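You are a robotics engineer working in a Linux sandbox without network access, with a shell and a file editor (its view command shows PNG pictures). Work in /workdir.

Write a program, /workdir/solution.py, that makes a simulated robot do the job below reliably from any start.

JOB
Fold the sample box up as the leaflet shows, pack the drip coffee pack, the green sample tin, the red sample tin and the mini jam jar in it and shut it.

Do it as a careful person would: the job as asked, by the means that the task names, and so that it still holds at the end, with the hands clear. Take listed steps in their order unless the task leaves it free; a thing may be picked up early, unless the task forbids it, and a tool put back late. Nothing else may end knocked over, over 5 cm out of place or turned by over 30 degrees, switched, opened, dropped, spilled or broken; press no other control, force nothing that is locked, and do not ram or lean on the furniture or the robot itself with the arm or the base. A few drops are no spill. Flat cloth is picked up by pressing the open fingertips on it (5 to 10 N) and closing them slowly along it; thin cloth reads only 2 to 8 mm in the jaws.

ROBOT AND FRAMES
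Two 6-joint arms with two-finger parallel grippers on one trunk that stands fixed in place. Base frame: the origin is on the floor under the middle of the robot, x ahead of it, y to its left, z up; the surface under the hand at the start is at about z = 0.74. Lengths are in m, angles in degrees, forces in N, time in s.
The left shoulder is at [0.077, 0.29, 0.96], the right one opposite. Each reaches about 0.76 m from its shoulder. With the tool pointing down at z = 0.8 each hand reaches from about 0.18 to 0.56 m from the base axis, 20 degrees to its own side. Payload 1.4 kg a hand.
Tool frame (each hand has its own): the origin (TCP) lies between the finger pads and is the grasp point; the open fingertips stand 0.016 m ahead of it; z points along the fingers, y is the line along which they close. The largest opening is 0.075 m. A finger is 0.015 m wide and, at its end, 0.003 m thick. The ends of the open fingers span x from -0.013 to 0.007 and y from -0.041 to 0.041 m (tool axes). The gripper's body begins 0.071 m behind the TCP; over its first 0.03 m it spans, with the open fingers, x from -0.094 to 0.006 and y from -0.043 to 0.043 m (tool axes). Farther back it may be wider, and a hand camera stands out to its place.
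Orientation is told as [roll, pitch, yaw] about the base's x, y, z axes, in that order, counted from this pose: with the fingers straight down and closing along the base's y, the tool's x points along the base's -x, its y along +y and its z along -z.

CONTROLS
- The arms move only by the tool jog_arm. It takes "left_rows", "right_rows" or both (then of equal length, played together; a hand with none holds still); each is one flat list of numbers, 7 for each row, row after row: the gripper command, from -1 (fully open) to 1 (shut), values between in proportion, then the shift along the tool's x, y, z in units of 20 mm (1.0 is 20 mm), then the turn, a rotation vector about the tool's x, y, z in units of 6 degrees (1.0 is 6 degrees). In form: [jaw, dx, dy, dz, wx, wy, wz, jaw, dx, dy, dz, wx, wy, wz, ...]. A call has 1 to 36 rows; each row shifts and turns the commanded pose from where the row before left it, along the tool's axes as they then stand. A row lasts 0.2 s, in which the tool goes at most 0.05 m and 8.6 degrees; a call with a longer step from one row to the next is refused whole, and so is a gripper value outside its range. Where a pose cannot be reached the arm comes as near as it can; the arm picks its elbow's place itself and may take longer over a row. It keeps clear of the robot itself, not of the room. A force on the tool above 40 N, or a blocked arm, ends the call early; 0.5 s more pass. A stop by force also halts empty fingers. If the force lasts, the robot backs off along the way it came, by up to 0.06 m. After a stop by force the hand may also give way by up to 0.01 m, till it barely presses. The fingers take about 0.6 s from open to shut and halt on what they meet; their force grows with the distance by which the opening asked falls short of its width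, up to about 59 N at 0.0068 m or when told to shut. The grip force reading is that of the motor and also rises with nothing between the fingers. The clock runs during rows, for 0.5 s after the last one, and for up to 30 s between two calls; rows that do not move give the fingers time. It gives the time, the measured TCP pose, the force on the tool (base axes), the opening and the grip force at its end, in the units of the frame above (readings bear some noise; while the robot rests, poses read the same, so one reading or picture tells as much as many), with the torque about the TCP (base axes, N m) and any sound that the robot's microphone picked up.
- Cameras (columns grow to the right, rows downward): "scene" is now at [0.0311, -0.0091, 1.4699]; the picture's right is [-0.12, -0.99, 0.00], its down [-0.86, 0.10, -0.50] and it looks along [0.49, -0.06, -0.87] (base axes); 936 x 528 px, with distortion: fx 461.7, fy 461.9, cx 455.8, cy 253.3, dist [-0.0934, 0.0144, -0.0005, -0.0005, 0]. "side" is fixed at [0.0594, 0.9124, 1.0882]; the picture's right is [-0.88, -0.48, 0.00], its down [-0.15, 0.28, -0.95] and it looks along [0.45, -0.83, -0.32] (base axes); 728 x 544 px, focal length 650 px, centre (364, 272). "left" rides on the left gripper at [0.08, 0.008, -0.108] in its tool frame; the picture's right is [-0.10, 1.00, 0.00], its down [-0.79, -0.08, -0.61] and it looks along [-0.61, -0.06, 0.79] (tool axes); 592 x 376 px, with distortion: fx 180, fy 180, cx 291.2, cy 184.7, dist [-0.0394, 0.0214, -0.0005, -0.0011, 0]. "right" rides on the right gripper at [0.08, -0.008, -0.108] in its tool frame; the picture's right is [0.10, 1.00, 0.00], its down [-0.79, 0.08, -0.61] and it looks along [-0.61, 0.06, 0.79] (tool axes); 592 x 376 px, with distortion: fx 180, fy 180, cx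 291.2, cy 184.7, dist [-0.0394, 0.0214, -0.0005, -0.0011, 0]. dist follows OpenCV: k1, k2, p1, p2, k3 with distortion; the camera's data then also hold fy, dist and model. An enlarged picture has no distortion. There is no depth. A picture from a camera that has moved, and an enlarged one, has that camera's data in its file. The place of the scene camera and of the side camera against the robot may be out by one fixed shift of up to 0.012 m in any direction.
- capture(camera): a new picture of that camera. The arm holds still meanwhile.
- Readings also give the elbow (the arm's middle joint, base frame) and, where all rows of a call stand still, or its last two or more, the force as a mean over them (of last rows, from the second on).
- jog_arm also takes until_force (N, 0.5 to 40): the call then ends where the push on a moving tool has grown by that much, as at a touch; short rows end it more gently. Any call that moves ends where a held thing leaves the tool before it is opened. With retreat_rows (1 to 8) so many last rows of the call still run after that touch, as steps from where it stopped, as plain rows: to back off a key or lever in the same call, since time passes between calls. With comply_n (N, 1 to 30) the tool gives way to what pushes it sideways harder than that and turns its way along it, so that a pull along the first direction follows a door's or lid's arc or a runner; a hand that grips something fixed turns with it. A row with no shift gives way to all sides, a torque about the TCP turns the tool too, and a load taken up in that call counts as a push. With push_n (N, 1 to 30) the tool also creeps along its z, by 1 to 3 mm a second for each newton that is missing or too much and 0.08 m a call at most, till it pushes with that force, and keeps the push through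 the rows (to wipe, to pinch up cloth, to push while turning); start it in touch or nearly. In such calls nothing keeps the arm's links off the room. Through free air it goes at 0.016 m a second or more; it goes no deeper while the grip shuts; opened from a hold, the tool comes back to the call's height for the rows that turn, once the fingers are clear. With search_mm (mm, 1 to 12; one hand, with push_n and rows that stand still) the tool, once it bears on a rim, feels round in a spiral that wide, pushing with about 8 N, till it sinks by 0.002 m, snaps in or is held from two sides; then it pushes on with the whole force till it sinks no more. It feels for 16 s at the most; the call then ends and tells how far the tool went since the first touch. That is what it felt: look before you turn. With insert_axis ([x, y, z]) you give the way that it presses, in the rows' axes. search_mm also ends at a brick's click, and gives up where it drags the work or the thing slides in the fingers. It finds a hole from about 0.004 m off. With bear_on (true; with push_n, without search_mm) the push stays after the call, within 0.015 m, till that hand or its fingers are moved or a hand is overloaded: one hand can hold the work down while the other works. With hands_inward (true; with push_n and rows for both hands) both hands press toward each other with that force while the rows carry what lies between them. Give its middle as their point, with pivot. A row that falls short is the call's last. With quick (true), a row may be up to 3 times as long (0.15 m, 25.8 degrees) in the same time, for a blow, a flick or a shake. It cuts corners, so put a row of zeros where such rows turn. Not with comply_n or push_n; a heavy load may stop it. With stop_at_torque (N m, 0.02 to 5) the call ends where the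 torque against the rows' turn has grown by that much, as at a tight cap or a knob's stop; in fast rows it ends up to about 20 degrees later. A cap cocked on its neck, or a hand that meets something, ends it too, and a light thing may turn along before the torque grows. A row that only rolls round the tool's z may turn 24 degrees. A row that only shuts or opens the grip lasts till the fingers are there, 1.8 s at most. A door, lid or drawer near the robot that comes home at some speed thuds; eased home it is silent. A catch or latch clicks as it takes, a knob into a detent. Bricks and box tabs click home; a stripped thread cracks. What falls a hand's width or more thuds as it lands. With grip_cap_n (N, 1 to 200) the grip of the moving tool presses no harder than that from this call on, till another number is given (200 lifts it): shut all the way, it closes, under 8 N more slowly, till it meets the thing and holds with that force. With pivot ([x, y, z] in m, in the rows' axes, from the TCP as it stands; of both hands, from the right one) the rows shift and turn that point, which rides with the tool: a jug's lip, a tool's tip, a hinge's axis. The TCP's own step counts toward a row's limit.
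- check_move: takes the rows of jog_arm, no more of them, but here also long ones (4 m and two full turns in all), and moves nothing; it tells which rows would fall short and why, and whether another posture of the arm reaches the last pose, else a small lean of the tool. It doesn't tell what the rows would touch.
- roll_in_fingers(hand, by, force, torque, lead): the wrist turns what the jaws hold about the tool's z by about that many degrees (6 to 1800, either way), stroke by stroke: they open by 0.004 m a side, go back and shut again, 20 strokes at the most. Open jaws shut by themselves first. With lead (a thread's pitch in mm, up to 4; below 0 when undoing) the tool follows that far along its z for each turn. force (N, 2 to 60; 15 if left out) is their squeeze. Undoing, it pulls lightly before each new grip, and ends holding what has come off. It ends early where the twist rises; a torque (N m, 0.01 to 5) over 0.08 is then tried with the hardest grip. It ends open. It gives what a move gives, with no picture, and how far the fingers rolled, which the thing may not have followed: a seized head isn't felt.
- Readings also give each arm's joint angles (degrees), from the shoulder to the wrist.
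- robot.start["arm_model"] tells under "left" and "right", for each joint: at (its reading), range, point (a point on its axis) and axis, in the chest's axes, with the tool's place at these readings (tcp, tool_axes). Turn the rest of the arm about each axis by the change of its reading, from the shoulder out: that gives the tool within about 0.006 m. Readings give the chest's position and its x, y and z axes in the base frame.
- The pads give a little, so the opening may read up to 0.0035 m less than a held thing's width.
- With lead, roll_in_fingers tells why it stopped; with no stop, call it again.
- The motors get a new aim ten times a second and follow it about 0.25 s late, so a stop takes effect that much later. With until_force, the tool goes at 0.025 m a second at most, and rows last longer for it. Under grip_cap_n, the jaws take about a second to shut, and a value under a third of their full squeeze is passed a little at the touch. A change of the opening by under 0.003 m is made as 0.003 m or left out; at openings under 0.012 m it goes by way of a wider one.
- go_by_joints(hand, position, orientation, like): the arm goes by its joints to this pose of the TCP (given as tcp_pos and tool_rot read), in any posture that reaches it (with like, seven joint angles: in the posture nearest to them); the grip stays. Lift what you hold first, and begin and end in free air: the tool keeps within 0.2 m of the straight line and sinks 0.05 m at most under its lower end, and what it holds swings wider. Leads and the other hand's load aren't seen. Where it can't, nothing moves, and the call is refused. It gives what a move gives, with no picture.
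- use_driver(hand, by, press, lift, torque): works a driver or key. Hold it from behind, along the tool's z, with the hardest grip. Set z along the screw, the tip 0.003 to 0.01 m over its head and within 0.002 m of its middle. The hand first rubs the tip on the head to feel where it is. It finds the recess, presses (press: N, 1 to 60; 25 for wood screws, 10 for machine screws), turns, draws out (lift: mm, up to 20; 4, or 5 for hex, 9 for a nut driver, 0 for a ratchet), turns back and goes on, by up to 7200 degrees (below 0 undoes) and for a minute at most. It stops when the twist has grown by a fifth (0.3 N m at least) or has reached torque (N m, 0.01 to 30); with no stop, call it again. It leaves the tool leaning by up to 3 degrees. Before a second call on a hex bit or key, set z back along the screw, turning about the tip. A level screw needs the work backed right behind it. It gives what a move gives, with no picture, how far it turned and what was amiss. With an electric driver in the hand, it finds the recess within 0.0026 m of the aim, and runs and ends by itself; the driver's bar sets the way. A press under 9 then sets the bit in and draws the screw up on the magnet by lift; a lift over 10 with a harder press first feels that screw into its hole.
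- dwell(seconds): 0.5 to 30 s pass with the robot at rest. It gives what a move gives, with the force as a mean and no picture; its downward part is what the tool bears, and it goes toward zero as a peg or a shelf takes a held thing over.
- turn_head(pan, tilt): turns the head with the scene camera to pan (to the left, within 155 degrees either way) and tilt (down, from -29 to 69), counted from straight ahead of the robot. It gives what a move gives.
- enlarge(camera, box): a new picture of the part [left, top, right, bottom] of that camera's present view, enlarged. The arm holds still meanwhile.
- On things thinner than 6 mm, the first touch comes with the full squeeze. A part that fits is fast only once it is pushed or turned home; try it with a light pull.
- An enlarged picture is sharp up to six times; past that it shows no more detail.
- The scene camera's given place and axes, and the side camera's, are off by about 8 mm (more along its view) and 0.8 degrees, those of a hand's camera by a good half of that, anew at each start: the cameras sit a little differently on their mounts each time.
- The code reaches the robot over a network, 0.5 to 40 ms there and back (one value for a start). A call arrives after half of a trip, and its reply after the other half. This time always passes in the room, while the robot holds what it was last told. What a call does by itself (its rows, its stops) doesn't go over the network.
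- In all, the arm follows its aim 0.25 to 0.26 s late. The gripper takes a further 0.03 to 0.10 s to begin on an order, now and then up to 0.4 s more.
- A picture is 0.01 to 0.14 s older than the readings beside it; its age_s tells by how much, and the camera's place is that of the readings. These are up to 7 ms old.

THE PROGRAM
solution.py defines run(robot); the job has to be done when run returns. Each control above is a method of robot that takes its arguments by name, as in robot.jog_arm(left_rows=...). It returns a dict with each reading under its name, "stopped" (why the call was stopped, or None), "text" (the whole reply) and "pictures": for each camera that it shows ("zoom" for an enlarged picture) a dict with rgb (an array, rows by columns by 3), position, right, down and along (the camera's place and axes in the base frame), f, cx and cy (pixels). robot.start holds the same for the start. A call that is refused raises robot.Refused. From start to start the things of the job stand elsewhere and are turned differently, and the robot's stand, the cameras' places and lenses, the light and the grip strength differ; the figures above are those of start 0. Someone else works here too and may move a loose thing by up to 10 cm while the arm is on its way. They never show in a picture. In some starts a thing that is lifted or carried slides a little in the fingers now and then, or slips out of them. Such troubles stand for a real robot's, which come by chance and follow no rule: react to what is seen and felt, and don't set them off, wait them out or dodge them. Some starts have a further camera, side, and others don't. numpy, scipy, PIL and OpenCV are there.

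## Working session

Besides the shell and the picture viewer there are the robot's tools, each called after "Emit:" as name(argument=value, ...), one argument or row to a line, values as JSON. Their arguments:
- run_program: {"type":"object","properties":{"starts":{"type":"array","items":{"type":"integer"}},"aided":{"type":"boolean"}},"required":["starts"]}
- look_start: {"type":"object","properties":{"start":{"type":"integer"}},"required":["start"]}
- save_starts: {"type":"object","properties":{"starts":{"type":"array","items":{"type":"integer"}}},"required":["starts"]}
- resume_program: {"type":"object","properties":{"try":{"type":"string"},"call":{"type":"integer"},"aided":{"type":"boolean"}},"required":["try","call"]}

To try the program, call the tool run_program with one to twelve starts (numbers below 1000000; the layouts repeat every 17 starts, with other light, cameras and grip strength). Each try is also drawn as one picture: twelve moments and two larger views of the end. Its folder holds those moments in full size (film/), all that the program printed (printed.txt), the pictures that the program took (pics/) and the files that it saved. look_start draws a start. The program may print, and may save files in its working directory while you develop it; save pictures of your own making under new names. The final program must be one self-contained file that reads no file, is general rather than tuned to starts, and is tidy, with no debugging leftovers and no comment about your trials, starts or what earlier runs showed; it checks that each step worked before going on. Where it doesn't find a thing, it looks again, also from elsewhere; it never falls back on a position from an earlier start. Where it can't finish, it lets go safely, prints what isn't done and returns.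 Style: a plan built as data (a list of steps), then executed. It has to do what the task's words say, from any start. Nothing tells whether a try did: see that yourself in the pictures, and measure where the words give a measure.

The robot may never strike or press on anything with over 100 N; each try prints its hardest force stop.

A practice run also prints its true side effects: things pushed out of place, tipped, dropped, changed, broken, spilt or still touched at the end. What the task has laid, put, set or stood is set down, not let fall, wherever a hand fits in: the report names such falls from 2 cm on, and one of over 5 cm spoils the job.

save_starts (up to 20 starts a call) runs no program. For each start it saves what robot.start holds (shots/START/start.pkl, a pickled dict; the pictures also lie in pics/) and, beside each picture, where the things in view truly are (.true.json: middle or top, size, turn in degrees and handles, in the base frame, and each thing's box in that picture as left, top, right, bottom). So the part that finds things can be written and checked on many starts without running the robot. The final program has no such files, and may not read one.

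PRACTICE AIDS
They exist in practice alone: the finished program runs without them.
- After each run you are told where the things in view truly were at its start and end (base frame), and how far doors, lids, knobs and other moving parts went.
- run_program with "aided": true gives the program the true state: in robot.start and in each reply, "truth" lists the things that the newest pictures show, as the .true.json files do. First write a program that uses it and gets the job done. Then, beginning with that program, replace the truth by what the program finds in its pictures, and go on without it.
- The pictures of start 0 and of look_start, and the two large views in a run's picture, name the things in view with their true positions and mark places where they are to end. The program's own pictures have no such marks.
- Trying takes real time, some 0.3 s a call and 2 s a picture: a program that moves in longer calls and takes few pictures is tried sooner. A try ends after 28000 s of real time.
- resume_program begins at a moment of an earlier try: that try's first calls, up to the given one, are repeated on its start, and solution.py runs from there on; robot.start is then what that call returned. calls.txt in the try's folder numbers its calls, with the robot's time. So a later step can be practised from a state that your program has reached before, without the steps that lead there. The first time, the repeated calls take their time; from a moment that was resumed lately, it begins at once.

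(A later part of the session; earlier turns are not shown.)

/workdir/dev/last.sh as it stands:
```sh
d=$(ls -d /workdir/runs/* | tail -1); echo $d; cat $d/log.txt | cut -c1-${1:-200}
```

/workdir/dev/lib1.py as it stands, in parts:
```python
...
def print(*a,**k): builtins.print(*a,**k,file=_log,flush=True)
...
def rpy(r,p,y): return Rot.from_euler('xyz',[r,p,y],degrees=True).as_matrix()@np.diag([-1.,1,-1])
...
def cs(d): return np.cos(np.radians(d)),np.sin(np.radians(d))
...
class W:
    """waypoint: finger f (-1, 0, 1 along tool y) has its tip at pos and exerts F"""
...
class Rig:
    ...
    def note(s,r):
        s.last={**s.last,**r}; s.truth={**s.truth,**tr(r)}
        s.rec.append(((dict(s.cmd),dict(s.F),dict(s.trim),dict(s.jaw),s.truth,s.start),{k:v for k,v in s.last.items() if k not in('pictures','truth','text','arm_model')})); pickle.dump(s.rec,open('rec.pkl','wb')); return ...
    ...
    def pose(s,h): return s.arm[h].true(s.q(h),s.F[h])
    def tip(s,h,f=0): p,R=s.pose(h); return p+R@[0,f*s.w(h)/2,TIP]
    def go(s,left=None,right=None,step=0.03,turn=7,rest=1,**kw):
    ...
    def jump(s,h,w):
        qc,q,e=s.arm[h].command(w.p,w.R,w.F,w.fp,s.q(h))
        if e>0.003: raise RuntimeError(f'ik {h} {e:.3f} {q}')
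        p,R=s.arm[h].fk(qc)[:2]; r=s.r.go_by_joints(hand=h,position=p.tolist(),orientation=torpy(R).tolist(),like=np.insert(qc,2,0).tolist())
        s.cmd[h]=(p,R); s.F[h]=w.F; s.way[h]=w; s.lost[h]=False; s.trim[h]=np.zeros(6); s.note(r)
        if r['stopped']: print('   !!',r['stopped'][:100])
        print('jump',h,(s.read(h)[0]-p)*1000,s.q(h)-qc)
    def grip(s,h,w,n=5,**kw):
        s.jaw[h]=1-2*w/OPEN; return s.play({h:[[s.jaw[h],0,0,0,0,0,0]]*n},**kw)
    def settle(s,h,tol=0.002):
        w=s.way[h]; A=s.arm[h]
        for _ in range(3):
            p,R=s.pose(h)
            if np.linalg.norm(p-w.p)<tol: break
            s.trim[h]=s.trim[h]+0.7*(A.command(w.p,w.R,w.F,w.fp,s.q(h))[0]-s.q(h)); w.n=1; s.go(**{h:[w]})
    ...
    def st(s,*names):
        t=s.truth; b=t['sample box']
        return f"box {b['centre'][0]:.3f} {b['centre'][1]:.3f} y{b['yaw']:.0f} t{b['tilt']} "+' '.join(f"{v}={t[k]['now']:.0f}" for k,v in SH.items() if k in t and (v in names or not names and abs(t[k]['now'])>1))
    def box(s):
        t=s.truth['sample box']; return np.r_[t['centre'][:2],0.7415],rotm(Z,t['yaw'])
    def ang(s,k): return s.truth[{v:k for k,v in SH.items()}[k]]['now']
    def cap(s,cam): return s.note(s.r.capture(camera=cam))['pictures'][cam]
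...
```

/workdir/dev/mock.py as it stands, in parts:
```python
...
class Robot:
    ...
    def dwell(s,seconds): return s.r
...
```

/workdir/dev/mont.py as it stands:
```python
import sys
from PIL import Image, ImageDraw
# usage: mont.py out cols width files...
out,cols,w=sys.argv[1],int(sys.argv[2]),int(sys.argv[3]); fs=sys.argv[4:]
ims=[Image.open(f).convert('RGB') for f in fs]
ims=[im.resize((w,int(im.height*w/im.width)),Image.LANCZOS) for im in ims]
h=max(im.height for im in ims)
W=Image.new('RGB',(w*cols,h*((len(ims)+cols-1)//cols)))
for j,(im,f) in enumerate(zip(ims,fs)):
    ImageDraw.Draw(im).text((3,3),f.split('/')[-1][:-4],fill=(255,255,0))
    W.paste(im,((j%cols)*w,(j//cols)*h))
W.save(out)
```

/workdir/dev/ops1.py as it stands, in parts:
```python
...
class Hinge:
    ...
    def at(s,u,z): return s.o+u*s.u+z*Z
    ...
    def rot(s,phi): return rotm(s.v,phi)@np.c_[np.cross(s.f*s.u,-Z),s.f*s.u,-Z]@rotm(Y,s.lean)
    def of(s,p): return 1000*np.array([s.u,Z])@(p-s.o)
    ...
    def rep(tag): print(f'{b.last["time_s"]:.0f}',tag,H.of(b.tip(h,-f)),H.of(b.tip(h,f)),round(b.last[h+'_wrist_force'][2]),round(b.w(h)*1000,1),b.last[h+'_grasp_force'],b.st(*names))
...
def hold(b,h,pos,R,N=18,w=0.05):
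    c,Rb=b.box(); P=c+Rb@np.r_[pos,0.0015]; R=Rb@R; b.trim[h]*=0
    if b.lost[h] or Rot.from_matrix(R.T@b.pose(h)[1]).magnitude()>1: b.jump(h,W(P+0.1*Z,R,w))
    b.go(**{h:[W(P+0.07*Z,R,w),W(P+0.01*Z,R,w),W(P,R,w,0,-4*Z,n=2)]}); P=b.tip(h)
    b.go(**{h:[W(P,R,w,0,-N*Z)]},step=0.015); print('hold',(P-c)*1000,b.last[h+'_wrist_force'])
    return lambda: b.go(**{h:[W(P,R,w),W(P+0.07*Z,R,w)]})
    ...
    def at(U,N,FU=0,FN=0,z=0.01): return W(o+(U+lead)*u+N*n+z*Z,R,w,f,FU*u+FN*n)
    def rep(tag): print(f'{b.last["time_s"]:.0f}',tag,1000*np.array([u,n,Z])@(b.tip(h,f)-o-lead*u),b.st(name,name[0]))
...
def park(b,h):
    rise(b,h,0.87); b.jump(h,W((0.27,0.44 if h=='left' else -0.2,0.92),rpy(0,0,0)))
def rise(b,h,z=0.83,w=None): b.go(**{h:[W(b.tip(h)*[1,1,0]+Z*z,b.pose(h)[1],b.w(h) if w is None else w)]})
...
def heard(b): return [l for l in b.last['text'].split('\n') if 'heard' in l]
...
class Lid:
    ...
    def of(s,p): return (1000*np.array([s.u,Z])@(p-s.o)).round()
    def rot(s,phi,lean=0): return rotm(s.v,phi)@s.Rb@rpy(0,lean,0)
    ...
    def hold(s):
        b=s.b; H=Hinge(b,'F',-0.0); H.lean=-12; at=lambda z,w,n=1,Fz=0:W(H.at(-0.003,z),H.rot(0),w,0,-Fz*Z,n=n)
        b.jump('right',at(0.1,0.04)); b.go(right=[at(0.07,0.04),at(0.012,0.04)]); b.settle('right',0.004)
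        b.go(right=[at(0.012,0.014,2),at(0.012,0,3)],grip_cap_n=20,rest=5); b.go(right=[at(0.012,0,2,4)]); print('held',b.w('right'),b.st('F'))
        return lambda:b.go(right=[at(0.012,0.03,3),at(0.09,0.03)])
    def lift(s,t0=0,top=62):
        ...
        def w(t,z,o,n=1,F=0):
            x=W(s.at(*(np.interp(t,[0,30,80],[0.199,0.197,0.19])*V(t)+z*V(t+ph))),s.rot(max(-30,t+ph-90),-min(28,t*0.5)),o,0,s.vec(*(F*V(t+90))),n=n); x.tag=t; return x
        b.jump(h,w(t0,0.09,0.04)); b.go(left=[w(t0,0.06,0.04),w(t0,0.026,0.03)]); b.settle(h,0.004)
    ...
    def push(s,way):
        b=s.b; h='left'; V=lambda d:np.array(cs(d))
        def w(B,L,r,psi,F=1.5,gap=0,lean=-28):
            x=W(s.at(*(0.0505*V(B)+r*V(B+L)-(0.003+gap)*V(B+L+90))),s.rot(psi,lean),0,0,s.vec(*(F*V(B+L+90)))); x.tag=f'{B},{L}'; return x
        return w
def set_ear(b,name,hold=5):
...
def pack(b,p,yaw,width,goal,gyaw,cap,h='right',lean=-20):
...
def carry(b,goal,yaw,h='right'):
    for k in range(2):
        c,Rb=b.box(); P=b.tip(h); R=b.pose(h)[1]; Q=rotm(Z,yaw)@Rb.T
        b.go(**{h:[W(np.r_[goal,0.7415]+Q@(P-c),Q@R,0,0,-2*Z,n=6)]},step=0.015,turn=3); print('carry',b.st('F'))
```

```bash
cd /workdir; tail -n 3 runs/083_start12/calls.txt | cut -c1-100
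cat > /tmp/body.py <<'E'
def run(robot):
    b=Rig(robot,'/workdir/runs/021_start12/cal.pkl')
    park(b,'left')
    b.go(right=[W(b.tip('right'),b.pose('right')[1],0)])
    carry(b,(0.385,0.06),-18)
    b.grip('right',0.03); rise(b,'right',0.84); b.lost['right']=True
    rel=hold(b,'right',(0,-0.045),rpy(0,-20,90),w=0.04,N=12)
    b.lost['left']=True
    set_ear(b,'LBe'); set_ear(b,'RBe'); park(b,'left'); rel(); b.cap('scene')
    pack(b,(0.35,-0.15),60,0.052,(0.04,0.033),90,15)
    pack(b,(0.291,-0.306),-16,0.05,(-0.034,0.035),0,8,lean=-3)
    pack(b,(0.428,-0.322),30,0.052,(-0.036,-0.022),90,15)
    pack(b,(0.236,-0.138),80,0.043,(0.036,-0.024),90,15,lean=-10)
    b.cap('scene'); s=Lid(b); s.hold()
    P=b.tip('right'); R=b.pose('right')[1]; b.go(right=[W(P,R,0,0,-10*Z)])
    s.lift(0)
    park(b,'left'); b.cap('scene'); b.cap('side'); print(b.st())
E
cat dev/lib1.py dev/ops1.py /tmp/body.py > solution.py
```

```text
298 537.9 s jog_arm
299 539.4 s jog_arm
300 539.5 s capture
```

Emit:
resume_program(
  try="083_start12",
  call=300,
  aided=true,
)

```text
start 12: the program crashed; ended at 673 s after 78 calls; force stops 0; side effects: sb box front is still touched; sb box inner is still touched; picture: runs/084_start12/film.png
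truly, at the start (base frame, m): sample box middle [0.353, 0.104, 0.741], turned 1.0 degrees; drip coffee pack middle [0.291, -0.306, 0.754], turned -16.0 degrees; sample box inside top [0.353, 0.105, 0.743], turned 1.0 degrees; sample tin middle [0.35, -0.15, 0.754], turned 6.0 degrees; sample tin middle [0.428, -0.322, 0.754], turned -27.0 degrees; mini jam jar middle [0.236, -0.138, 0.757], turned -81.0 degrees; sample box left front ear middle [0.244, -0.004, 0.741], turned to -0.0 degrees (shut 90.0, open 0.0); sample box left side middle [0.242, 0.101, 0.741], turned to 0.0 degrees (shut 90.0, open 0.0); sample box front wall middle [0.356, -0.001, 0.741], turned to -0.0 degrees (shut 90.0, open 0.0); sample box wall top middle [0.356, -0.029, 0.741], turned to -0.0 degrees (shut 90.0, open 0.0); sample box inner wall middle [0.357, -0.057, 0.741], turned to -0.0 degrees (shut 90.0, open 0.0); sample box left back ear middle [0.24, 0.205, 0.741], turned to 0.0 degrees (shut 90.0, open 0.0); sample box back wall middle [0.351, 0.208, 0.741], turned to -0.0 degrees (shut 90.0, open 0.0); sample box right front ear middle [0.467, 0.001, 0.741], turned to -0.0 degrees (shut 90.0, open 0.0); sample box right side middle [0.465, 0.106, 0.741], turned to 0.0 degrees (shut 90.0, open 0.0); sample box right back ear middle [0.463, 0.21, 0.741], turned to 0.0 degrees (shut 90.0, open 0.0)
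truly, at the end (base frame, m): sample box middle [0.382, 0.056, 0.741], turned -15.0 degrees; drip coffee pack middle [0.356, 0.095, 0.757], turned -15.0 degrees; sample box inside top [0.382, 0.057, 0.743], turned -15.0 degrees; sample tin middle [0.425, 0.072, 0.758], turned 21.0 degrees; sample tin middle [0.337, 0.038, 0.758], turned 18.0 degrees; mini jam jar middle [0.407, 0.02, 0.76], turned -86.0 degrees; sample box front wall middle [0.362, -0.021, 0.767], turned to 89.6 degrees (shut 90.0, open 0.0); sample box inner wall middle [0.363, -0.015, 0.768], turned to 100.5 degrees (shut 90.0, open 0.0); sample box wall top middle [0.362, -0.018, 0.792], turned to 80.0 degrees (shut 90.0, open 0.0); sample box left front ear middle [0.307, -0.003, 0.767], turned to 89.6 degrees (shut 90.0, open 0.0); sample box left side middle [0.298, 0.078, 0.767], turned to 89.3 degrees (shut 90.0, open 0.0); sample box right side middle [0.466, 0.034, 0.767], turned to 89.0 degrees (shut 90.0, open 0.0); sample box left back ear middle [0.344, 0.143, 0.767], turned to 91.5 degrees (shut 90.0, open 0.0); sample box right back ear middle [0.457, 0.112, 0.767], turned to 94.0 degrees (shut 90.0, open 0.0); sample box back wall middle [0.408, 0.157, 0.742], turned to 0.0 degrees (shut 90.0, open 0.0); sample box left lid wing middle [0.354, 0.277, 0.761], turned to 85.9 degrees (shut 90.0, open 0.0)
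truly, parts that move: sample box left front ear turns from 90 (shut) to 0 (open) degrees: -0 at the start, -0 to 90 on the way, 89.6 at the end; sample box left side turns from 90 (shut) to 0 (open) degrees: 0 at the start, 0 to 89.3 on the way, 89.3 at the end; sample box front wall turns from 90 (shut) to 0 (open) degrees: -0 at the start, -0 to 90.4 on the way, 89.6 at the end; sample box wall top turns from 90 (shut) to 0 (open) degrees: -0 at the start, -0 to 80.2 on the way, 80 at the end; sample box inner wall turns from 90 (shut) to 0 (open) degrees: -0 at the start, -0 to 100.5 on the way, 100.5 at the end; sample box left back ear turns from 90 (shut) to 0 (open) degrees: 0 at the start, 0 to 162.2 on the way, 91.5 at the end; sample box back wall turns from 90 (shut) to 0 (open) degrees: -0 at the start, -1.3 to 0.7 on the way, 0 at the end; sample box right front ear turns from 90 (shut) to 0 (open) degrees: -0 at the start, -0 to -0 on the way, -0 at the end
Traceback (most recent call last):
  File "solution.py", line 340, in run
    s.lift(0)
    ~~~~~~^^^
  File "solution.py", line 289, in lift
    b.jump(h,w(t0,0.09,0.04)); b.go(left=[w(t0,0.06,0.04),w(t0,0.026,0.03)]); b.settle(h,0.004)
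    ~~~~~~^^^^^^^^^^^^^^^^^^^
  File "solution.py", line 105, in jump
    if e>0.003: raise RuntimeError(f'ik {h} {e:.3f} {q}')
                ^^^^^^^^^^^^^^^^^^^^^^^^^^^^^^^^^^^^^^^^^
RuntimeError: ik left 0.008 [-19.5  68.7  39.9  88.   65.6 -38.4]
```

```bash
cd /workdir; sh dev/last.sh 150 | grep -v "^jump" | head -70; tail -n 1 runs/084_start12/calls.txt
```

```text
/workdir/runs/084_start12
resumed /workdir/runs/083_start12/rec.pkl (0.10000000000002274, 106)
carry box 0.387 0.062 y-14 t3 F=90
carry box 0.383 0.060 y-15 t3 F=90
hold [-14.7 -45.3   5.6] [1.8, 2.3, 13.2]
558 near [36.2 31.5 13.9] 54 0.1 box 0.382 0.058 y-15 t0 L=89 LBe=66
559 swept [-24.   28.4  14.8] 51 0.2 box 0.382 0.058 y-15 t0 L=89 LBe=139
562 pinched [-23.5  14.4  15.1] 16 0.3 box 0.383 0.058 y-15 t0 L=89 LBe=158
567 held [-23.   11.2  14.7] 13 0.4 box 0.383 0.058 y-15 t0 L=89 LBe=162
569 off [20.1 27.8 87. ] 50 0.1 box 0.383 0.058 y-15 t0 L=89 LBe=95
569 off [20.1 27.8 87. ] 50 0.1 box 0.383 0.058 y-15 t0 L=89 LBe=95
573 near [35.9 29.5 14.6] 50 0.1 box 0.383 0.058 y-15 t0 R=89 RBe=60
574 swept [-26.7  32.   14.6] 50 0.1 box 0.383 0.058 y-15 t0 R=89 RBe=136
577 pinched [-23.8  13.9  16.4] 17 0.6 box 0.382 0.058 y-15 t0 R=89 RBe=157
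582 held [-25.3  11.5  16.4] 14 0.9 box 0.382 0.058 y-15 t0 R=89 RBe=161
585 off [19.8 33.4 87.6] 50 0.1 box 0.382 0.058 y-15 t0 R=89 RBe=94
585 off [19.8 33.4 87.6] 50 0.1 box 0.382 0.058 y-15 t0 R=89 RBe=94
grip 0.0512 14.0 [ 0.3 -0.7 -0.7]
down [-3.4 -3.2  0.6] 0.0512
grip 0.0496 7.7 [-0.8  0.   0.7]
down [-0.8 -1.2  2.1] 0.0494
grip 0.0512 14.5 [-1.5  0.9 -1.7]
down [-3.  -4.1  1.7] 0.051
grip 0.042 16.6 [-1.4 -0.1  1. ]
down [-2.2 -3.1  0.4] 0.042
held 0.009 box 0.382 0.056 y-15 t0 F=90
378 673.2 s jog_arm
```

```bash
cd /workdir; sed -i 's/s.rot(max(-30,t+ph-90),-min(28,t\*0.5))/s.rot(max(-25,t+ph-90),-min(28,12+t*0.3))/' dev/ops1.py
cat > /tmp/body.py <<'E'
def run(robot):
    b=Rig(robot,'/workdir/runs/021_start12/cal.pkl'); s=Lid(b); h='left'; w=s.push(None); V=lambda d:np.array(cs(d))
    P=b.tip('right'); R=b.pose('right')[1]
    s.lift(0)
    def est():
        t=b.truth['lid']; c,Rb=b.box(); p=Rb.T@(np.array(t['centre'])-c); L=b.ang('Lid')
        return min(range(-5,100),key=lambda B:np.linalg.norm([0.079,0]+0.0505*V(B)+0.074*V(B+L)-p[1:]))
    b.jump(h,W(s.at(0.27,0.14),s.rot(-40,-28),0.004)); b.cap('scene'); s.rep('rest')
    b.go(left=[W(s.at(0.26,0.08),s.rot(-48,-28),0),W(s.at(0.22,0.03),s.rot(-48,-28),0),w(5,15,0.12,-48,0,0.022)]); s.rep('under')
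    for v in [(10,22,.118,-50,1.5,.012),(15,32,.11,-52,1.7,.004),(27,35,.095,-54,2),(42,36,.065,-54,2.7),(58,34,.04,-52,3.3),(75,32,.035,-48,3.5),(90,32,.035,-45,3.8)]:
        b.go(left=[w(*v)],rest=1); s.rep(v[:2]); print('   B',est())
    b.note(robot.dwell(seconds=4))
    b.go(right=[W(P,R,0),W(P,R,0.025,n=3),W(P+0.055*Z,R,0.025),W(P+0.065*Z-0.08*s.u,R,0.004)]); s.rep('released'); print('   B',est())
    for v in [(90,34,.07,-42,2.2),(90,40,.105,-40,1.6),(90,50,.105,-35,1.6),(90,60,.105,-30,1.7),(90,66,.1,-28,1.7)]:
        b.go(left=[w(*v)],rest=1); s.rep(v[:2]); print('   B',est())
    b.cap('side'); b.cap('scene'); b.cap('right')
E
cat dev/lib1.py dev/ops1.py /tmp/body.py > solution.py
```

```text
(no output)
```

Emit:
resume_program(
  try="084_start12",
  call=378,
  aided=true,
)

```text
start 12: the program ran to its end; ended at 716 s after 31 calls; force stops 0; side effects: sb box lid is still touched; picture: runs/085_start12/film.png
truly, at the start (base frame, m): sample box middle [0.353, 0.104, 0.741], turned 1.0 degrees; drip coffee pack middle [0.291, -0.306, 0.754], turned -16.0 degrees; sample box inside top [0.353, 0.105, 0.743], turned 1.0 degrees; sample tin middle [0.35, -0.15, 0.754], turned 6.0 degrees; sample tin middle [0.428, -0.322, 0.754], turned -27.0 degrees; mini jam jar middle [0.236, -0.138, 0.757], turned -81.0 degrees; sample box left front ear middle [0.244, -0.004, 0.741], turned to -0.0 degrees (shut 90.0, open 0.0); sample box left side middle [0.242, 0.101, 0.741], turned to 0.0 degrees (shut 90.0, open 0.0); sample box front wall middle [0.356, -0.001, 0.741], turned to -0.0 degrees (shut 90.0, open 0.0); sample box wall top middle [0.356, -0.029, 0.741], turned to -0.0 degrees (shut 90.0, open 0.0); sample box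 inner wall middle [0.357, -0.057, 0.741], turned to -0.0 degrees (shut 90.0, open 0.0); sample box left back ear middle [0.24, 0.205, 0.741], turned to 0.0 degrees (shut 90.0, open 0.0); sample box back wall middle [0.351, 0.208, 0.741], turned to -0.0 degrees (shut 90.0, open 0.0); sample box right front ear middle [0.467, 0.001, 0.741], turned to -0.0 degrees (shut 90.0, open 0.0); sample box right side middle [0.465, 0.106, 0.741], turned to 0.0 degrees (shut 90.0, open 0.0); sample box right back ear middle [0.463, 0.21, 0.741], turned to 0.0 degrees (shut 90.0, open 0.0)
truly, at the end (base frame, m): sample box middle [0.363, -0.028, 0.741], turned -9.0 degrees; drip coffee pack middle [0.334, 0.013, 0.757], turned -10.0 degrees; sample box inside top [0.363, -0.026, 0.743], turned -9.0 degrees; sample tin middle [0.405, -0.005, 0.758], turned 26.0 degrees; sample tin middle [0.32, -0.044, 0.758], turned 22.0 degrees; mini jam jar middle [0.392, -0.055, 0.76], turned -80.0 degrees; sample box lid middle [0.374, 0.041, 0.865], turned to 6.0 degrees (shut 90.0, open 0.0); sample box wall top middle [0.35, -0.103, 0.792], turned to 79.6 degrees (shut 90.0, open 0.0); sample box inner wall middle [0.351, -0.099, 0.768], turned to 99.4 degrees (shut 90.0, open 0.0); sample box front wall middle [0.35, -0.106, 0.767], turned to 89.5 degrees (shut 90.0, open 0.0); sample box left front ear middle [0.293, -0.093, 0.767], turned to 89.6 degrees (shut 90.0, open 0.0); sample box back wall middle [0.376, 0.05, 0.767], turned to 90.6 degrees (shut 90.0, open 0.0); sample box left lid wing middle [0.289, 0.036, 0.866], turned to 85.9 degrees (shut 90.0, open 0.0); sample box right front ear middle [0.407, -0.112, 0.767], turned to 89.6 degrees (shut 90.0, open 0.0); sample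 box left back ear middle [0.317, 0.054, 0.767], turned to 94.5 degrees (shut 90.0, open 0.0); sample box right lid wing middle [0.458, 0.009, 0.866], turned to 71.8 degrees (shut 90.0, open 0.0)
truly, parts that move: sample box left front ear turns from 90 (shut) to 0 (open) degrees: -0 at the start, -0 to 89.8 on the way, 89.6 at the end; sample box left side turns from 90 (shut) to 0 (open) degrees: 0 at the start, 0 to 89.3 on the way, 89.2 at the end; sample box front wall turns from 90 (shut) to 0 (open) degrees: -0 at the start, -0 to 90.3 on the way, 89.5 at the end; sample box wall top turns from 90 (shut) to 0 (open) degrees: -0 at the start, -0 to 80.2 on the way, 79.6 at the end; sample box inner wall turns from 90 (shut) to 0 (open) degrees: -0 at the start, -0 to 100.5 on the way, 99.4 at the end; sample box left back ear turns from 90 (shut) to 0 (open) degrees: 0 at the start, 0 to 162.2 on the way, 94.5 at the end; sample box back wall turns from 90 (shut) to 0 (open) degrees: -0 at the start, -1.3 to 90.7 on the way, 90.6 at the end; sample box right front ear turns from 90 (shut) to 0 (open) degrees: -0 at the start, -0 to 89.8 on the way, 89.6 at the end
```

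```bash
cd /workdir; sh dev/last.sh 150 | grep -v "^jump" | head -70; tail -n 1 runs/085_start12/calls.txt
```

```text
/workdir/runs/085_start12
resumed /workdir/runs/084_start12/rec.pkl (0.0, 78)
680 pinched [212.  21.] [210.  22.] [-6.  4.] 2 0.382 0.056 y-15 t0 L=89 R=89 LBe=92 RBe=94 B=0 Lid=-0 Fl=62 LW=86 RW=72
681 12.0 [207.  60.] [205.  61.] [-2. -2.] 2 0.381 0.056 y-14 t0 L=89 R=89 LBe=92 RBe=94 B=0 Lid=6 Fl=51 LW=86 RW=72
682 25.0 [189. 103.] [187. 104.] [ 0. -4.] 2 0.381 0.056 y-14 t0 L=89 R=89 LBe=92 RBe=94 B=0 Lid=12 Fl=43 LW=86 RW=72
683 37.0 [163. 140.] [160. 141.] [ 1. -4.] 2 0.381 0.056 y-14 t1 L=89 R=89 LBe=92 RBe=94 B=0 Lid=13 Fl=42 LW=86 RW=72
684 50.0 [127. 173.] [125. 173.] [ 4. -2.] 2 0.381 0.056 y-14 t0 L=89 R=89 LBe=92 RBe=94 B=0 Lid=14 Fl=43 LW=86 RW=72
685 62.0 [ 88. 196.] [ 85. 195.] [4. 1.] 2 0.381 0.056 y-14 t0 L=89 R=89 LBe=92 RBe=94 B=0 Lid=14 Fl=42 LW=86 RW=72
688 held [ 87. 196.] [ 85. 195.] [3. 1.] 2 0.381 0.056 y-14 t0 L=89 R=89 LBe=92 RBe=94 B=0 Lid=13 Fl=42 LW=86 RW=72
692 off [233. 163.] [177. 182.] [-1.  0.] 60 0.383 0.057 y-15 t0 L=89 R=89 LBe=92 RBe=94 B=0 Lid=13 Fl=43 LW=86 RW=72
693 rest [293. 119.] [247. 157.] [ 0. -2.] 60 0.383 0.057 y-15 t0 L=89 R=89 LBe=92 RBe=94 B=0 Lid=13 Fl=43 LW=86 RW=72
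695 under [180.  11.] [165.  29.] [ 0. -2.] 24 0.383 0.057 y-15 t0 L=89 R=89 LBe=92 RBe=94 B=0 Lid=0 Fl=43 LW=86 RW=72
697 (10, 22) [154.  63.] [154.  63.] [-4.  4.] 0 0.383 0.057 y-15 t0 L=89 R=89 LBe=92 RBe=94 B=0 Lid=2 Fl=43 LW=86 RW=72
   B 28
698 (15, 32) [127.  91.] [127.  91.] [-2.  2.] 0 0.383 0.057 y-15 t0 L=89 R=89 LBe=92 RBe=94 B=0 Lid=4 Fl=43 LW=86 RW=72
   B 38
699 (27, 35) [ 88. 109.] [ 88. 109.] [-4.  4.] 0 0.383 0.057 y-15 t0 L=89 R=89 LBe=92 RBe=94 B=0 Lid=7 Fl=43 LW=86 RW=72
   B 48
700 (42, 36) [ 51. 103.] [ 51. 103.] [-3.  6.] 0 0.383 0.057 y-15 t0 L=89 R=89 LBe=92 RBe=94 B=62 Lid=8 Fl=43 LW=86 RW=72
   B 62
701 (58, 34) [23. 88.] [23. 88.] [-5.  5.] 0 0.383 0.057 y-15 t0 L=89 R=89 LBe=92 RBe=94 B=76 Lid=8 Fl=43 LW=86 RW=72
   B 76
702 (75, 32) [ 1. 83.] [ 1. 83.] [-5.  0.] 0 0.383 0.057 y-15 t0 L=89 R=89 LBe=92 RBe=94 B=90 Lid=6 Fl=43 LW=86 RW=72
   B 91
703 (90, 32) [-4. 77.] [-4. 77.] [12. -5.] 0 0.383 0.055 y-15 t0 L=89 R=89 LBe=94 RBe=94 B=91 Lid=11 Fl=43 LW=86 RW=72
   B 91
711 released [-17.  77.] [-17.  77.] [-1. -5.] 0 0.372 0.023 y-13 t0 L=89 R=89 LBe=95 RBe=94 B=79 Lid=3 Fl=43 LW=86 RW=72
   B 79
712 (90, 34) [-38. 102.] [-38. 102.] [-1. -8.] 0 0.366 -0.007 y-11 t0 L=89 R=89 LBe=95 RBe=94 B=76 Lid=3 Fl=41 LW=86 RW=72
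   B 76
713 (90, 40) [-65. 123.] [-65. 123.] [  0. -10.] 0 0.363 -0.023 y-9 t0 L=89 R=89 LBe=95 RBe=94 B=82 Lid=4 Fl=41 LW=86 RW=72
   B 82
714 (90, 50) [-78. 117.] [-78. 117.] [ 1. -3.] 0 0.363 -0.023 y-9 t0 L=89 R=89 LBe=95 RBe=94 B=88 Lid=4 Fl=41 LW=86 RW=72
   B 88
715 (90, 60) [-86. 103.] [-86. 103.] [ 3. -3.] 0 0.363 -0.024 y-9 t0 L=89 R=89 LBe=94 RBe=94 B=91 Lid=8 Fl=41 LW=86 RW=72
   B 91
716 (90, 66) [-87.  95.] [-87.  95.] [3. 1.] 0 0.363 -0.028 y-9 t0 L=89 R=89 LBe=94 RBe=94 B=91 Lid=6 Fl=41 LW=86 RW=72
   B 91
409 715.8 s capture
```

```bash
cd /workdir; tail -n 14 runs/085_start12/calls.txt | head -7
cat > /tmp/body.py <<'E'
def run(robot):
    b=Rig(robot,'/workdir/runs/021_start12/cal.pkl'); s=Lid(b); h='left'; w=s.push(None); V=lambda d:np.array(cs(d))
    P=b.tip('right'); R=b.pose('right')[1]
    def f(y,z,F=0,n=1): return W(s.at(y-0.079,z),s.rot(50,-10),0,0,F*s.u,n=n)
    def rep(t): s.rep(t); print('     right',s.of(b.tip('right'))+[79,0],[round(b.ang(k),1) for k in ('B','Lid','Fl','LW','RW')])
    for v in [(90,15,.07,-45,2.8),(90,18,.12,-45,2.3),(90,30,.13,-42,2)]:
        b.go(left=[w(*v)],rest=1); rep(v[:2])
    b.go(right=[W(P,R,0),W(P,R,0.025,n=3),W(P+0.025*Z,R,0.025),W(P+0.058*Z-0.004*s.u,s.rot(15,-10),0.025),W(P+0.07*Z-0.03*s.u,s.rot(30,-10),0.025),f(-0.15,0.08)]); rep('released')
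    for v in [(90,40,.125,-40,1.6),(90,50,.12,-35,1.6),(90,58,.11,-30,1.7),(90,64,.1,-28,1.8)]:
        b.go(left=[w(*v)],rest=1); rep(v[:2])
    b.cap('side'); b.cap('scene'); b.cap('right')
E
cat dev/lib1.py dev/ops1.py /tmp/body.py > solution.py
```

```text
396 700.2 s jog_arm
397 701.3 s jog_arm
398 702.2 s jog_arm
399 703.1 s jog_arm
400 707.7 s dwell
401 710.6 s jog_arm
402 711.7 s jog_arm
```

Emit:
resume_program(
  try="085_start12",
  call=400,
  aided=true,
)

```text
start 12: the program ran to its end; ended at 719 s after 11 calls; force stops 0; side effects: sb box lid is still touched; picture: runs/086_start12/film.png
truly, at the start (base frame, m): sample box middle [0.353, 0.104, 0.741], turned 1.0 degrees; drip coffee pack middle [0.291, -0.306, 0.754], turned -16.0 degrees; sample box inside top [0.353, 0.105, 0.743], turned 1.0 degrees; sample tin middle [0.35, -0.15, 0.754], turned 6.0 degrees; sample tin middle [0.428, -0.322, 0.754], turned -27.0 degrees; mini jam jar middle [0.236, -0.138, 0.757], turned -81.0 degrees; sample box left front ear middle [0.244, -0.004, 0.741], turned to -0.0 degrees (shut 90.0, open 0.0); sample box left side middle [0.242, 0.101, 0.741], turned to 0.0 degrees (shut 90.0, open 0.0); sample box front wall middle [0.356, -0.001, 0.741], turned to -0.0 degrees (shut 90.0, open 0.0); sample box wall top middle [0.356, -0.029, 0.741], turned to -0.0 degrees (shut 90.0, open 0.0); sample box inner wall middle [0.357, -0.057, 0.741], turned to -0.0 degrees (shut 90.0, open 0.0); sample box left back ear middle [0.24, 0.205, 0.741], turned to 0.0 degrees (shut 90.0, open 0.0); sample box back wall middle [0.351, 0.208, 0.741], turned to -0.0 degrees (shut 90.0, open 0.0); sample box right front ear middle [0.467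, 0.001, 0.741], turned to -0.0 degrees (shut 90.0, open 0.0); sample box right side middle [0.465, 0.106, 0.741], turned to 0.0 degrees (shut 90.0, open 0.0); sample box right back ear middle [0.463, 0.21, 0.741], turned to 0.0 degrees (shut 90.0, open 0.0)
truly, at the end (base frame, m): sample box middle [0.391, 0.018, 0.741], turned -11.0 degrees; drip coffee pack middle [0.362, 0.057, 0.757], turned -11.0 degrees; sample box inside top [0.391, 0.019, 0.743], turned -11.0 degrees; sample tin middle [0.433, 0.039, 0.757], turned 25.0 degrees; sample tin middle [0.348, -0.002, 0.757], turned 22.0 degrees; mini jam jar middle [0.419, -0.014, 0.76], turned -82.0 degrees; sample box lid middle [0.396, 0.046, 0.847], turned to 41.2 degrees (shut 90.0, open 0.0); sample box lid flap middle [0.385, -0.015, 0.918], turned to -5.1 degrees (shut 90.0, open 0.0); sample box wall top middle [0.377, -0.057, 0.792], turned to 79.7 degrees (shut 90.0, open 0.0); sample box front wall middle [0.376, -0.06, 0.767], turned to 89.5 degrees (shut 90.0, open 0.0); sample box inner wall middle [0.377, -0.053, 0.768], turned to 99.3 degrees (shut 90.0, open 0.0); sample box left lid wing middle [0.311, 0.045, 0.836], turned to 85.9 degrees (shut 90.0, open 0.0); sample box right lid wing middle [0.48, 0.015, 0.837], turned to 71.2 degrees (shut 90.0, open 0.0); sample box back wall middle [0.405, 0.095, 0.767], turned to 90.7 degrees (shut 90.0, open 0.0); sample box left back ear middle [0.346, 0.1, 0.767], turned to 95.7 degrees (shut 90.0, open 0.0); sample box left side middle [0.305, 0.033, 0.767], turned to 89.2 degrees (shut 90.0, open 0.0)
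truly, parts that move: sample box left front ear turns from 90 (shut) to 0 (open) degrees: -0 at the start, -0 to 89.6 on the way, 89.6 at the end; sample box left side turns from 90 (shut) to 0 (open) degrees: 0 at the start, 0 to 89.3 on the way, 89.2 at the end; sample box front wall turns from 90 (shut) to 0 (open) degrees: -0 at the start, -0 to 90 on the way, 89.5 at the end; sample box wall top turns from 90 (shut) to 0 (open) degrees: -0 at the start, -0 to 80.2 on the way, 79.7 at the end; sample box inner wall turns from 90 (shut) to 0 (open) degrees: -0 at the start, -0 to 100.5 on the way, 99.3 at the end; sample box left back ear turns from 90 (shut) to 0 (open) degrees: 0 at the start, 0 to 95.7 on the way, 95.7 at the end; sample box back wall turns from 90 (shut) to 0 (open) degrees: -0 at the start, -0 to 90.7 on the way, 90.7 at the end; sample box right front ear turns from 90 (shut) to 0 (open) degrees: -0 at the start, -0 to -0 on the way, -0 at the end
```

```bash
cd /workdir; sh dev/last.sh 150 | grep -v "^jump" | head -70; tail -n 1 runs/086_start12/calls.txt; python3 dev/mont.py m.png 3 600 runs/086_start12/pics/*png
```

```text
/workdir/runs/086_start12
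resumed /workdir/runs/085_start12/rec.pkl (0.0, 22)
709 (90, 15) [-10. 113.] [-10. 113.] [ 5. -6.] 0 0.382 0.055 y-15 t0 L=89 R=89 LBe=96 RBe=96 B=91 Lid=11 Fl=40 LW=86 RW=72
     right [-76.   9.] [90.7, 11.2, 40.2, 85.9, 71.8]
710 (90, 18) [-27. 159.] [-27. 159.] [ 7. -7.] 0 0.382 0.055 y-15 t0 L=89 R=89 LBe=96 RBe=96 B=91 Lid=15 Fl=25 LW=86 RW=72
     right [-76.   9.] [90.7, 14.6, 24.7, 85.9, 71.8]
712 (90, 30) [-47. 160.] [-47. 160.] [15. -5.] 0 0.382 0.054 y-15 t0 L=89 R=89 LBe=96 RBe=96 B=91 Lid=24 Fl=-26 LW=86 RW=72
     right [-76.  10.] [90.7, 23.7, -25.7, 85.9, 71.8]
716 released [-59. 163.] [-59. 163.] [ 3. -2.] 0 0.380 0.039 y-11 t0 L=89 R=89 LBe=96 RBe=96 B=91 Lid=22 Fl=-5 LW=86 RW=72
     right [-150.   79.] [90.7, 22.1, -5.3, 85.9, 71.8]
716 (90, 40) [-78. 152.] [-78. 152.] [0. 4.] 0 0.380 0.039 y-11 t0 L=89 R=89 LBe=96 RBe=96 B=91 Lid=33 Fl=-5 LW=86 RW=72
     right [-150.   79.] [90.7, 32.9, -5.3, 85.9, 71.8]
717 (90, 50) [-91. 139.] [-91. 139.] [-1.  9.] 0 0.380 0.036 y-11 t0 L=89 R=89 LBe=96 RBe=96 B=91 Lid=41 Fl=-5 LW=86 RW=72
     right [-150.   79.] [90.7, 40.8, -5.2, 85.9, 71.5]
718 (90, 58) [-100.  137.] [-100.  137.] [-8. 26.] 0 0.386 0.024 y-10 t0 L=89 R=89 LBe=96 RBe=96 B=91 Lid=41 Fl=-5 LW=86 RW=71
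     right [-150.   79.] [90.7, 41.0, -5.2, 85.9, 71.3]
719 (90, 64) [-103.  133.] [-103.  133.] [-14.  36.] 0 0.391 0.018 y-11 t0 L=89 R=89 LBe=96 RBe=96 B=91 Lid=41 Fl=-5 LW=86 RW=71
     right [-150.   79.] [90.7, 41.2, -5.1, 85.9, 71.2]
411 719.3 s capture
```

View /workdir/m.png

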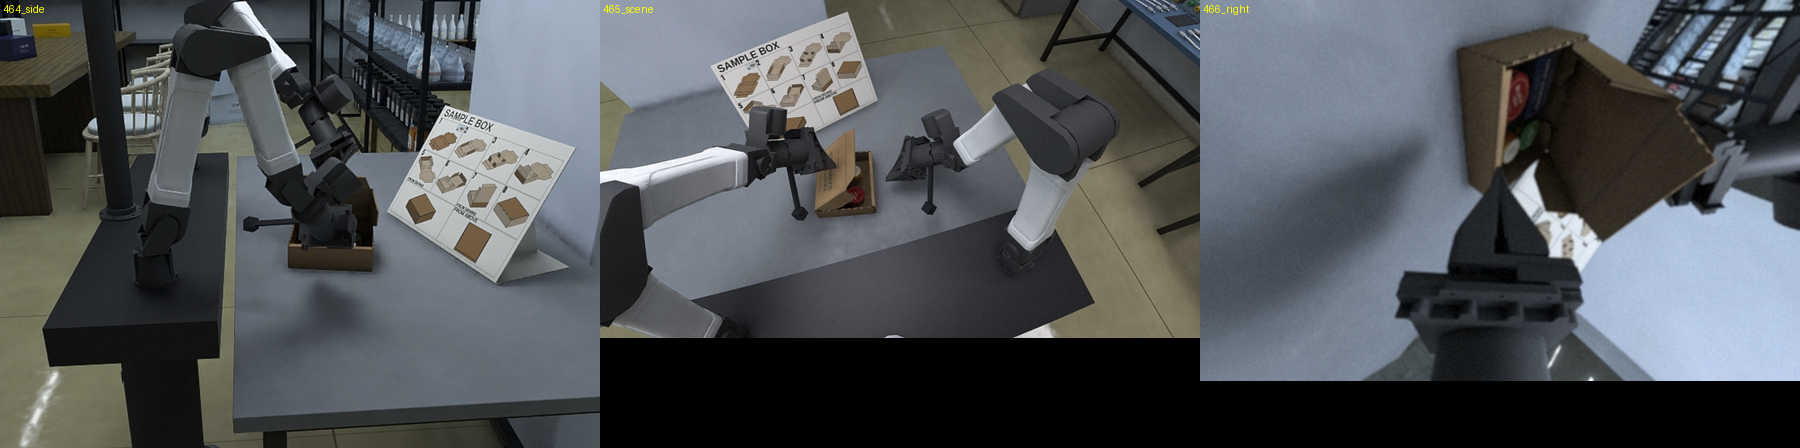

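```bash
cd /workdir; cat > /tmp/body.py <<'E'
def run(robot):
    b=Rig(robot,'/workdir/runs/021_start12/cal.pkl'); s=Lid(b); h='left'; w=s.push(None); V=lambda d:np.array(cs(d))
    def f(y,z,F=0,n=1,t=50): return W(s.at(y-0.079,z),s.rot(t,-10),0,0,F*s.u,n=n)
    def rep(t): print(t,s.of(b.tip('left')),'right',s.of(b.tip('right'))+[79,0],[round(b.ang(k),1) for k in ('B','Lid','Fl','LW','RW')],b.st('F')[4:],*heard(b))
    b.go(right=[f(-0.125,0.08,t=65),f(-0.1,0.068,t=70),f(-0.068,0.072,t=70)]); b.settle('right',0.003); rep('under')
    for y,z in ((-0.075,0.085),(-0.083,0.1),(-0.087,0.115),(-0.087,0.125)):
        b.go(right=[f(y,z,t=70)]); rep('up')
        if b.ang('Fl')<32: break
    b.go(right=[f(-0.09,0.09,t=70),f(-0.13,0.085,t=60),f(-0.12,0.095)]); rep('unbent')
    b.go(left=[w(90,68,.09,-30,1.7)]); rep('ready')
    for y,z in ((-0.095,0.085),(-0.085,0.079),(-0.078,0.075),(-0.073,0.075),(-0.069,0.075),(-0.066,0.075)):
        b.go(right=[f(y,z,2)],step=0.012); rep('pushed')
        if b.ang('Fl')>99: break
    for L,z in ((73,0.066),(79,0.06)):
        b.go(left=[w(90,L,.09,-30,2.5)],right=[f(y-0.003,z,2)]); rep(L)
    b.go(right=[f(-0.085,0.06),f(-0.12,0.08),f(-0.16,0.1)]); rep('out'); b.cap('side')
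    for L,F in ((85,3.5),(90,6),(90,12)):
        b.go(left=[w(90,L,.1,-15,F,lean=-15)]); rep((L,F))
    b.note(robot.dwell(seconds=8)); rep('held')
    b.go(left=[w(90,90,.1,-15,0,lean=-15),w(90,90,.1,-15,0,0.12,lean=-15)]); rep('off')
    b.cap('side'); b.note(robot.dwell(seconds=8)); b.cap('scene'); rep('later'); b.cap('right')
E
cat dev/lib1.py dev/ops1.py /tmp/body.py > solution.py
```

```text
(no output)
```

Emit:
resume_program(
  try="082_start12",
  call=494,
  aided=true,
)

```text
start 12: the program ran to its end; ended at 856 s after 25 calls; force stops 0; side effects: none; picture: runs/087_start12/film.png
truly, at the start (base frame, m): sample box middle [0.353, 0.104, 0.741], turned 1.0 degrees; drip coffee pack middle [0.291, -0.306, 0.754], turned -16.0 degrees; sample box inside top [0.353, 0.105, 0.743], turned 1.0 degrees; sample tin middle [0.35, -0.15, 0.754], turned 6.0 degrees; sample tin middle [0.428, -0.322, 0.754], turned -27.0 degrees; mini jam jar middle [0.236, -0.138, 0.757], turned -81.0 degrees; sample box left front ear middle [0.244, -0.004, 0.741], turned to -0.0 degrees (shut 90.0, open 0.0); sample box left side middle [0.242, 0.101, 0.741], turned to 0.0 degrees (shut 90.0, open 0.0); sample box front wall middle [0.356, -0.001, 0.741], turned to -0.0 degrees (shut 90.0, open 0.0); sample box wall top middle [0.356, -0.029, 0.741], turned to -0.0 degrees (shut 90.0, open 0.0); sample box inner wall middle [0.357, -0.057, 0.741], turned to -0.0 degrees (shut 90.0, open 0.0); sample box left back ear middle [0.24, 0.205, 0.741], turned to 0.0 degrees (shut 90.0, open 0.0); sample box back wall middle [0.351, 0.208, 0.741], turned to -0.0 degrees (shut 90.0, open 0.0); sample box right front ear middle [0.467, 0.001,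 0.741], turned to -0.0 degrees (shut 90.0, open 0.0); sample box right side middle [0.465, 0.106, 0.741], turned to 0.0 degrees (shut 90.0, open 0.0); sample box right back ear middle [0.463, 0.21, 0.741], turned to 0.0 degrees (shut 90.0, open 0.0)
truly, at the end (base frame, m): sample box middle [0.38, 0.033, 0.741], turned -19.0 degrees; sample box inside top [0.38, 0.035, 0.743], turned -19.0 degrees; sample tin middle [0.331, 0.015, 0.758], turned 13.0 degrees; sample box wall top middle [0.355, -0.038, 0.792], turned to 80.4 degrees (shut 90.0, open 0.0); sample box front wall middle [0.353, -0.041, 0.767], turned to 89.5 degrees (shut 90.0, open 0.0); sample box inner wall middle [0.356, -0.035, 0.768], turned to 98.6 degrees (shut 90.0, open 0.0); sample box lid flap middle [0.357, -0.032, 0.764], turned to 88.4 degrees (shut 90.0, open 0.0); sample box lid middle [0.381, 0.038, 0.788], turned to 92.0 degrees (shut 90.0, open 0.0); sample box left lid wing middle [0.303, 0.063, 0.769], turned to 90.5 degrees (shut 90.0, open 0.0); sample box left side middle [0.298, 0.062, 0.767], turned to 89.8 degrees (shut 90.0, open 0.0); sample box back wall middle [0.406, 0.108, 0.767], turned to 90.6 degrees (shut 90.0, open 0.0); sample box right side middle [0.462, 0.005, 0.767], turned to 89.7 degrees (shut 90.0, open 0.0); sample box left back ear middle [0.349, 0.122, 0.767], turned to 93.9 degrees (shut 90.0, open 0.0); box leaflet middle [0.721, 0.076, 0.873], turned -72.0 degrees
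truly, parts that move: sample box left front ear turns from 90 (shut) to 0 (open) degrees: -0 at the start, -0 to 89.6 on the way, 89.6 at the end; sample box left side turns from 90 (shut) to 0 (open) degrees: 0 at the start, 0 to 89.9 on the way, 89.8 at the end; sample box front wall turns from 90 (shut) to 0 (open) degrees: -0 at the start, -0 to 89.5 on the way, 89.5 at the end; sample box wall top turns from 90 (shut) to 0 (open) degrees: -0 at the start, -0 to 80.4 on the way, 80.4 at the end; sample box inner wall turns from 90 (shut) to 0 (open) degrees: -0 at the start, -0 to 98.6 on the way, 98.6 at the end; sample box left back ear turns from 90 (shut) to 0 (open) degrees: 0 at the start, 0 to 93.9 on the way, 93.9 at the end; sample box back wall turns from 90 (shut) to 0 (open) degrees: -0 at the start, -0 to 90.6 on the way, 90.6 at the end; sample box right front ear turns from 90 (shut) to 0 (open) degrees: -0 at the start, -0 to -0 on the way, -0 at the end
```

```bash
cd /workdir; sh dev/last.sh 150 | grep -v "^jump" | head -70; tail -n 1 runs/087_start12/calls.txt
```

```text
/workdir/runs/087_start12
resumed /workdir/runs/082_start12/rec.pkl (0.0, 0)
under [-70.  94.] right [-68.  69.] [90.6, 61.6, 71.9, 90.5, 86.9] 0.381 0.038 y-19 t0 F=90
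up [-70.  94.] right [-74.  82.] [90.6, 61.6, 71.9, 90.5, 86.9] 0.381 0.038 y-19 t0 F=90
up [-70.  94.] right [-83.  93.] [90.6, 61.5, 57.1, 90.5, 86.9] 0.381 0.038 y-19 t0 F=90
up [-70.  94.] right [-89. 106.] [90.6, 61.5, 37.0, 90.5, 86.9] 0.381 0.038 y-19 t0 F=90
up [-70.  94.] right [-89. 114.] [90.6, 61.4, 26.1, 90.5, 86.9] 0.381 0.038 y-19 t0 F=90
unbent [-70.  94.] right [-121.   92.] [90.6, 61.5, 55.7, 90.5, 86.9] 0.381 0.038 y-19 t0 F=90
ready [-79.  85.] right [-122.   92.] [90.6, 68.2, 55.7, 90.5, 87.1] 0.380 0.034 y-19 t0 F=90
pushed [-79.  86.] right [-90.  91.] [90.6, 68.2, 55.7, 90.5, 87.1] 0.380 0.034 y-19 t0 F=90
pushed [-79.  86.] right [-83.  84.] [90.6, 68.3, 72.9, 90.5, 87.1] 0.380 0.034 y-19 t0 F=90
pushed [-79.  86.] right [-76.  79.] [90.6, 68.3, 91.5, 90.5, 87.1] 0.380 0.034 y-19 t0 F=90
pushed [-79.  86.] right [-72.  78.] [90.5, 68.4, 100.9, 90.5, 87.1] 0.380 0.034 y-19 t0 F=90
73 [-80.  78.] right [-73.  69.] [89.1, 75.8, 100.3, 90.5, 87.3] 0.380 0.034 y-19 t0 F=90
79 [-82.  68.] right [-74.  61.] [87.8, 84.2, 93.1, 90.5, 87.5] 0.380 0.034 y-19 t0 F=90
out [-82.  69.] right [-159.   98.] [87.7, 84.3, 92.7, 90.5, 87.5] 0.380 0.034 y-19 t0 F=90
(85, 3.5) [-90.  58.] right [-159.   98.] [90.6, 88.7, 91.6, 90.5, 87.7] 0.380 0.033 y-19 t0 F=90
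(90, 6) [-91.  53.] right [-159.   98.] [90.6, 92.0, 88.4, 90.5, 87.9] 0.380 0.033 y-19 t0 F=90
(90, 12) [-91.  52.] right [-159.   98.] [90.6, 92.0, 88.4, 90.5, 87.9] 0.380 0.033 y-19 t0 F=90
held [-91.  52.] right [-159.   98.] [90.6, 92.0, 88.4, 90.5, 87.9] 0.380 0.033 y-19 t0 F=90
off [-98. 171.] right [-159.   98.] [90.6, 92.0, 88.4, 90.5, 87.9] 0.380 0.033 y-19 t0 F=90
later [-98. 171.] right [-159.   98.] [90.6, 92.0, 88.4, 90.5, 87.9] 0.380 0.033 y-19 t0 F=90
519 856.2 s capture
```

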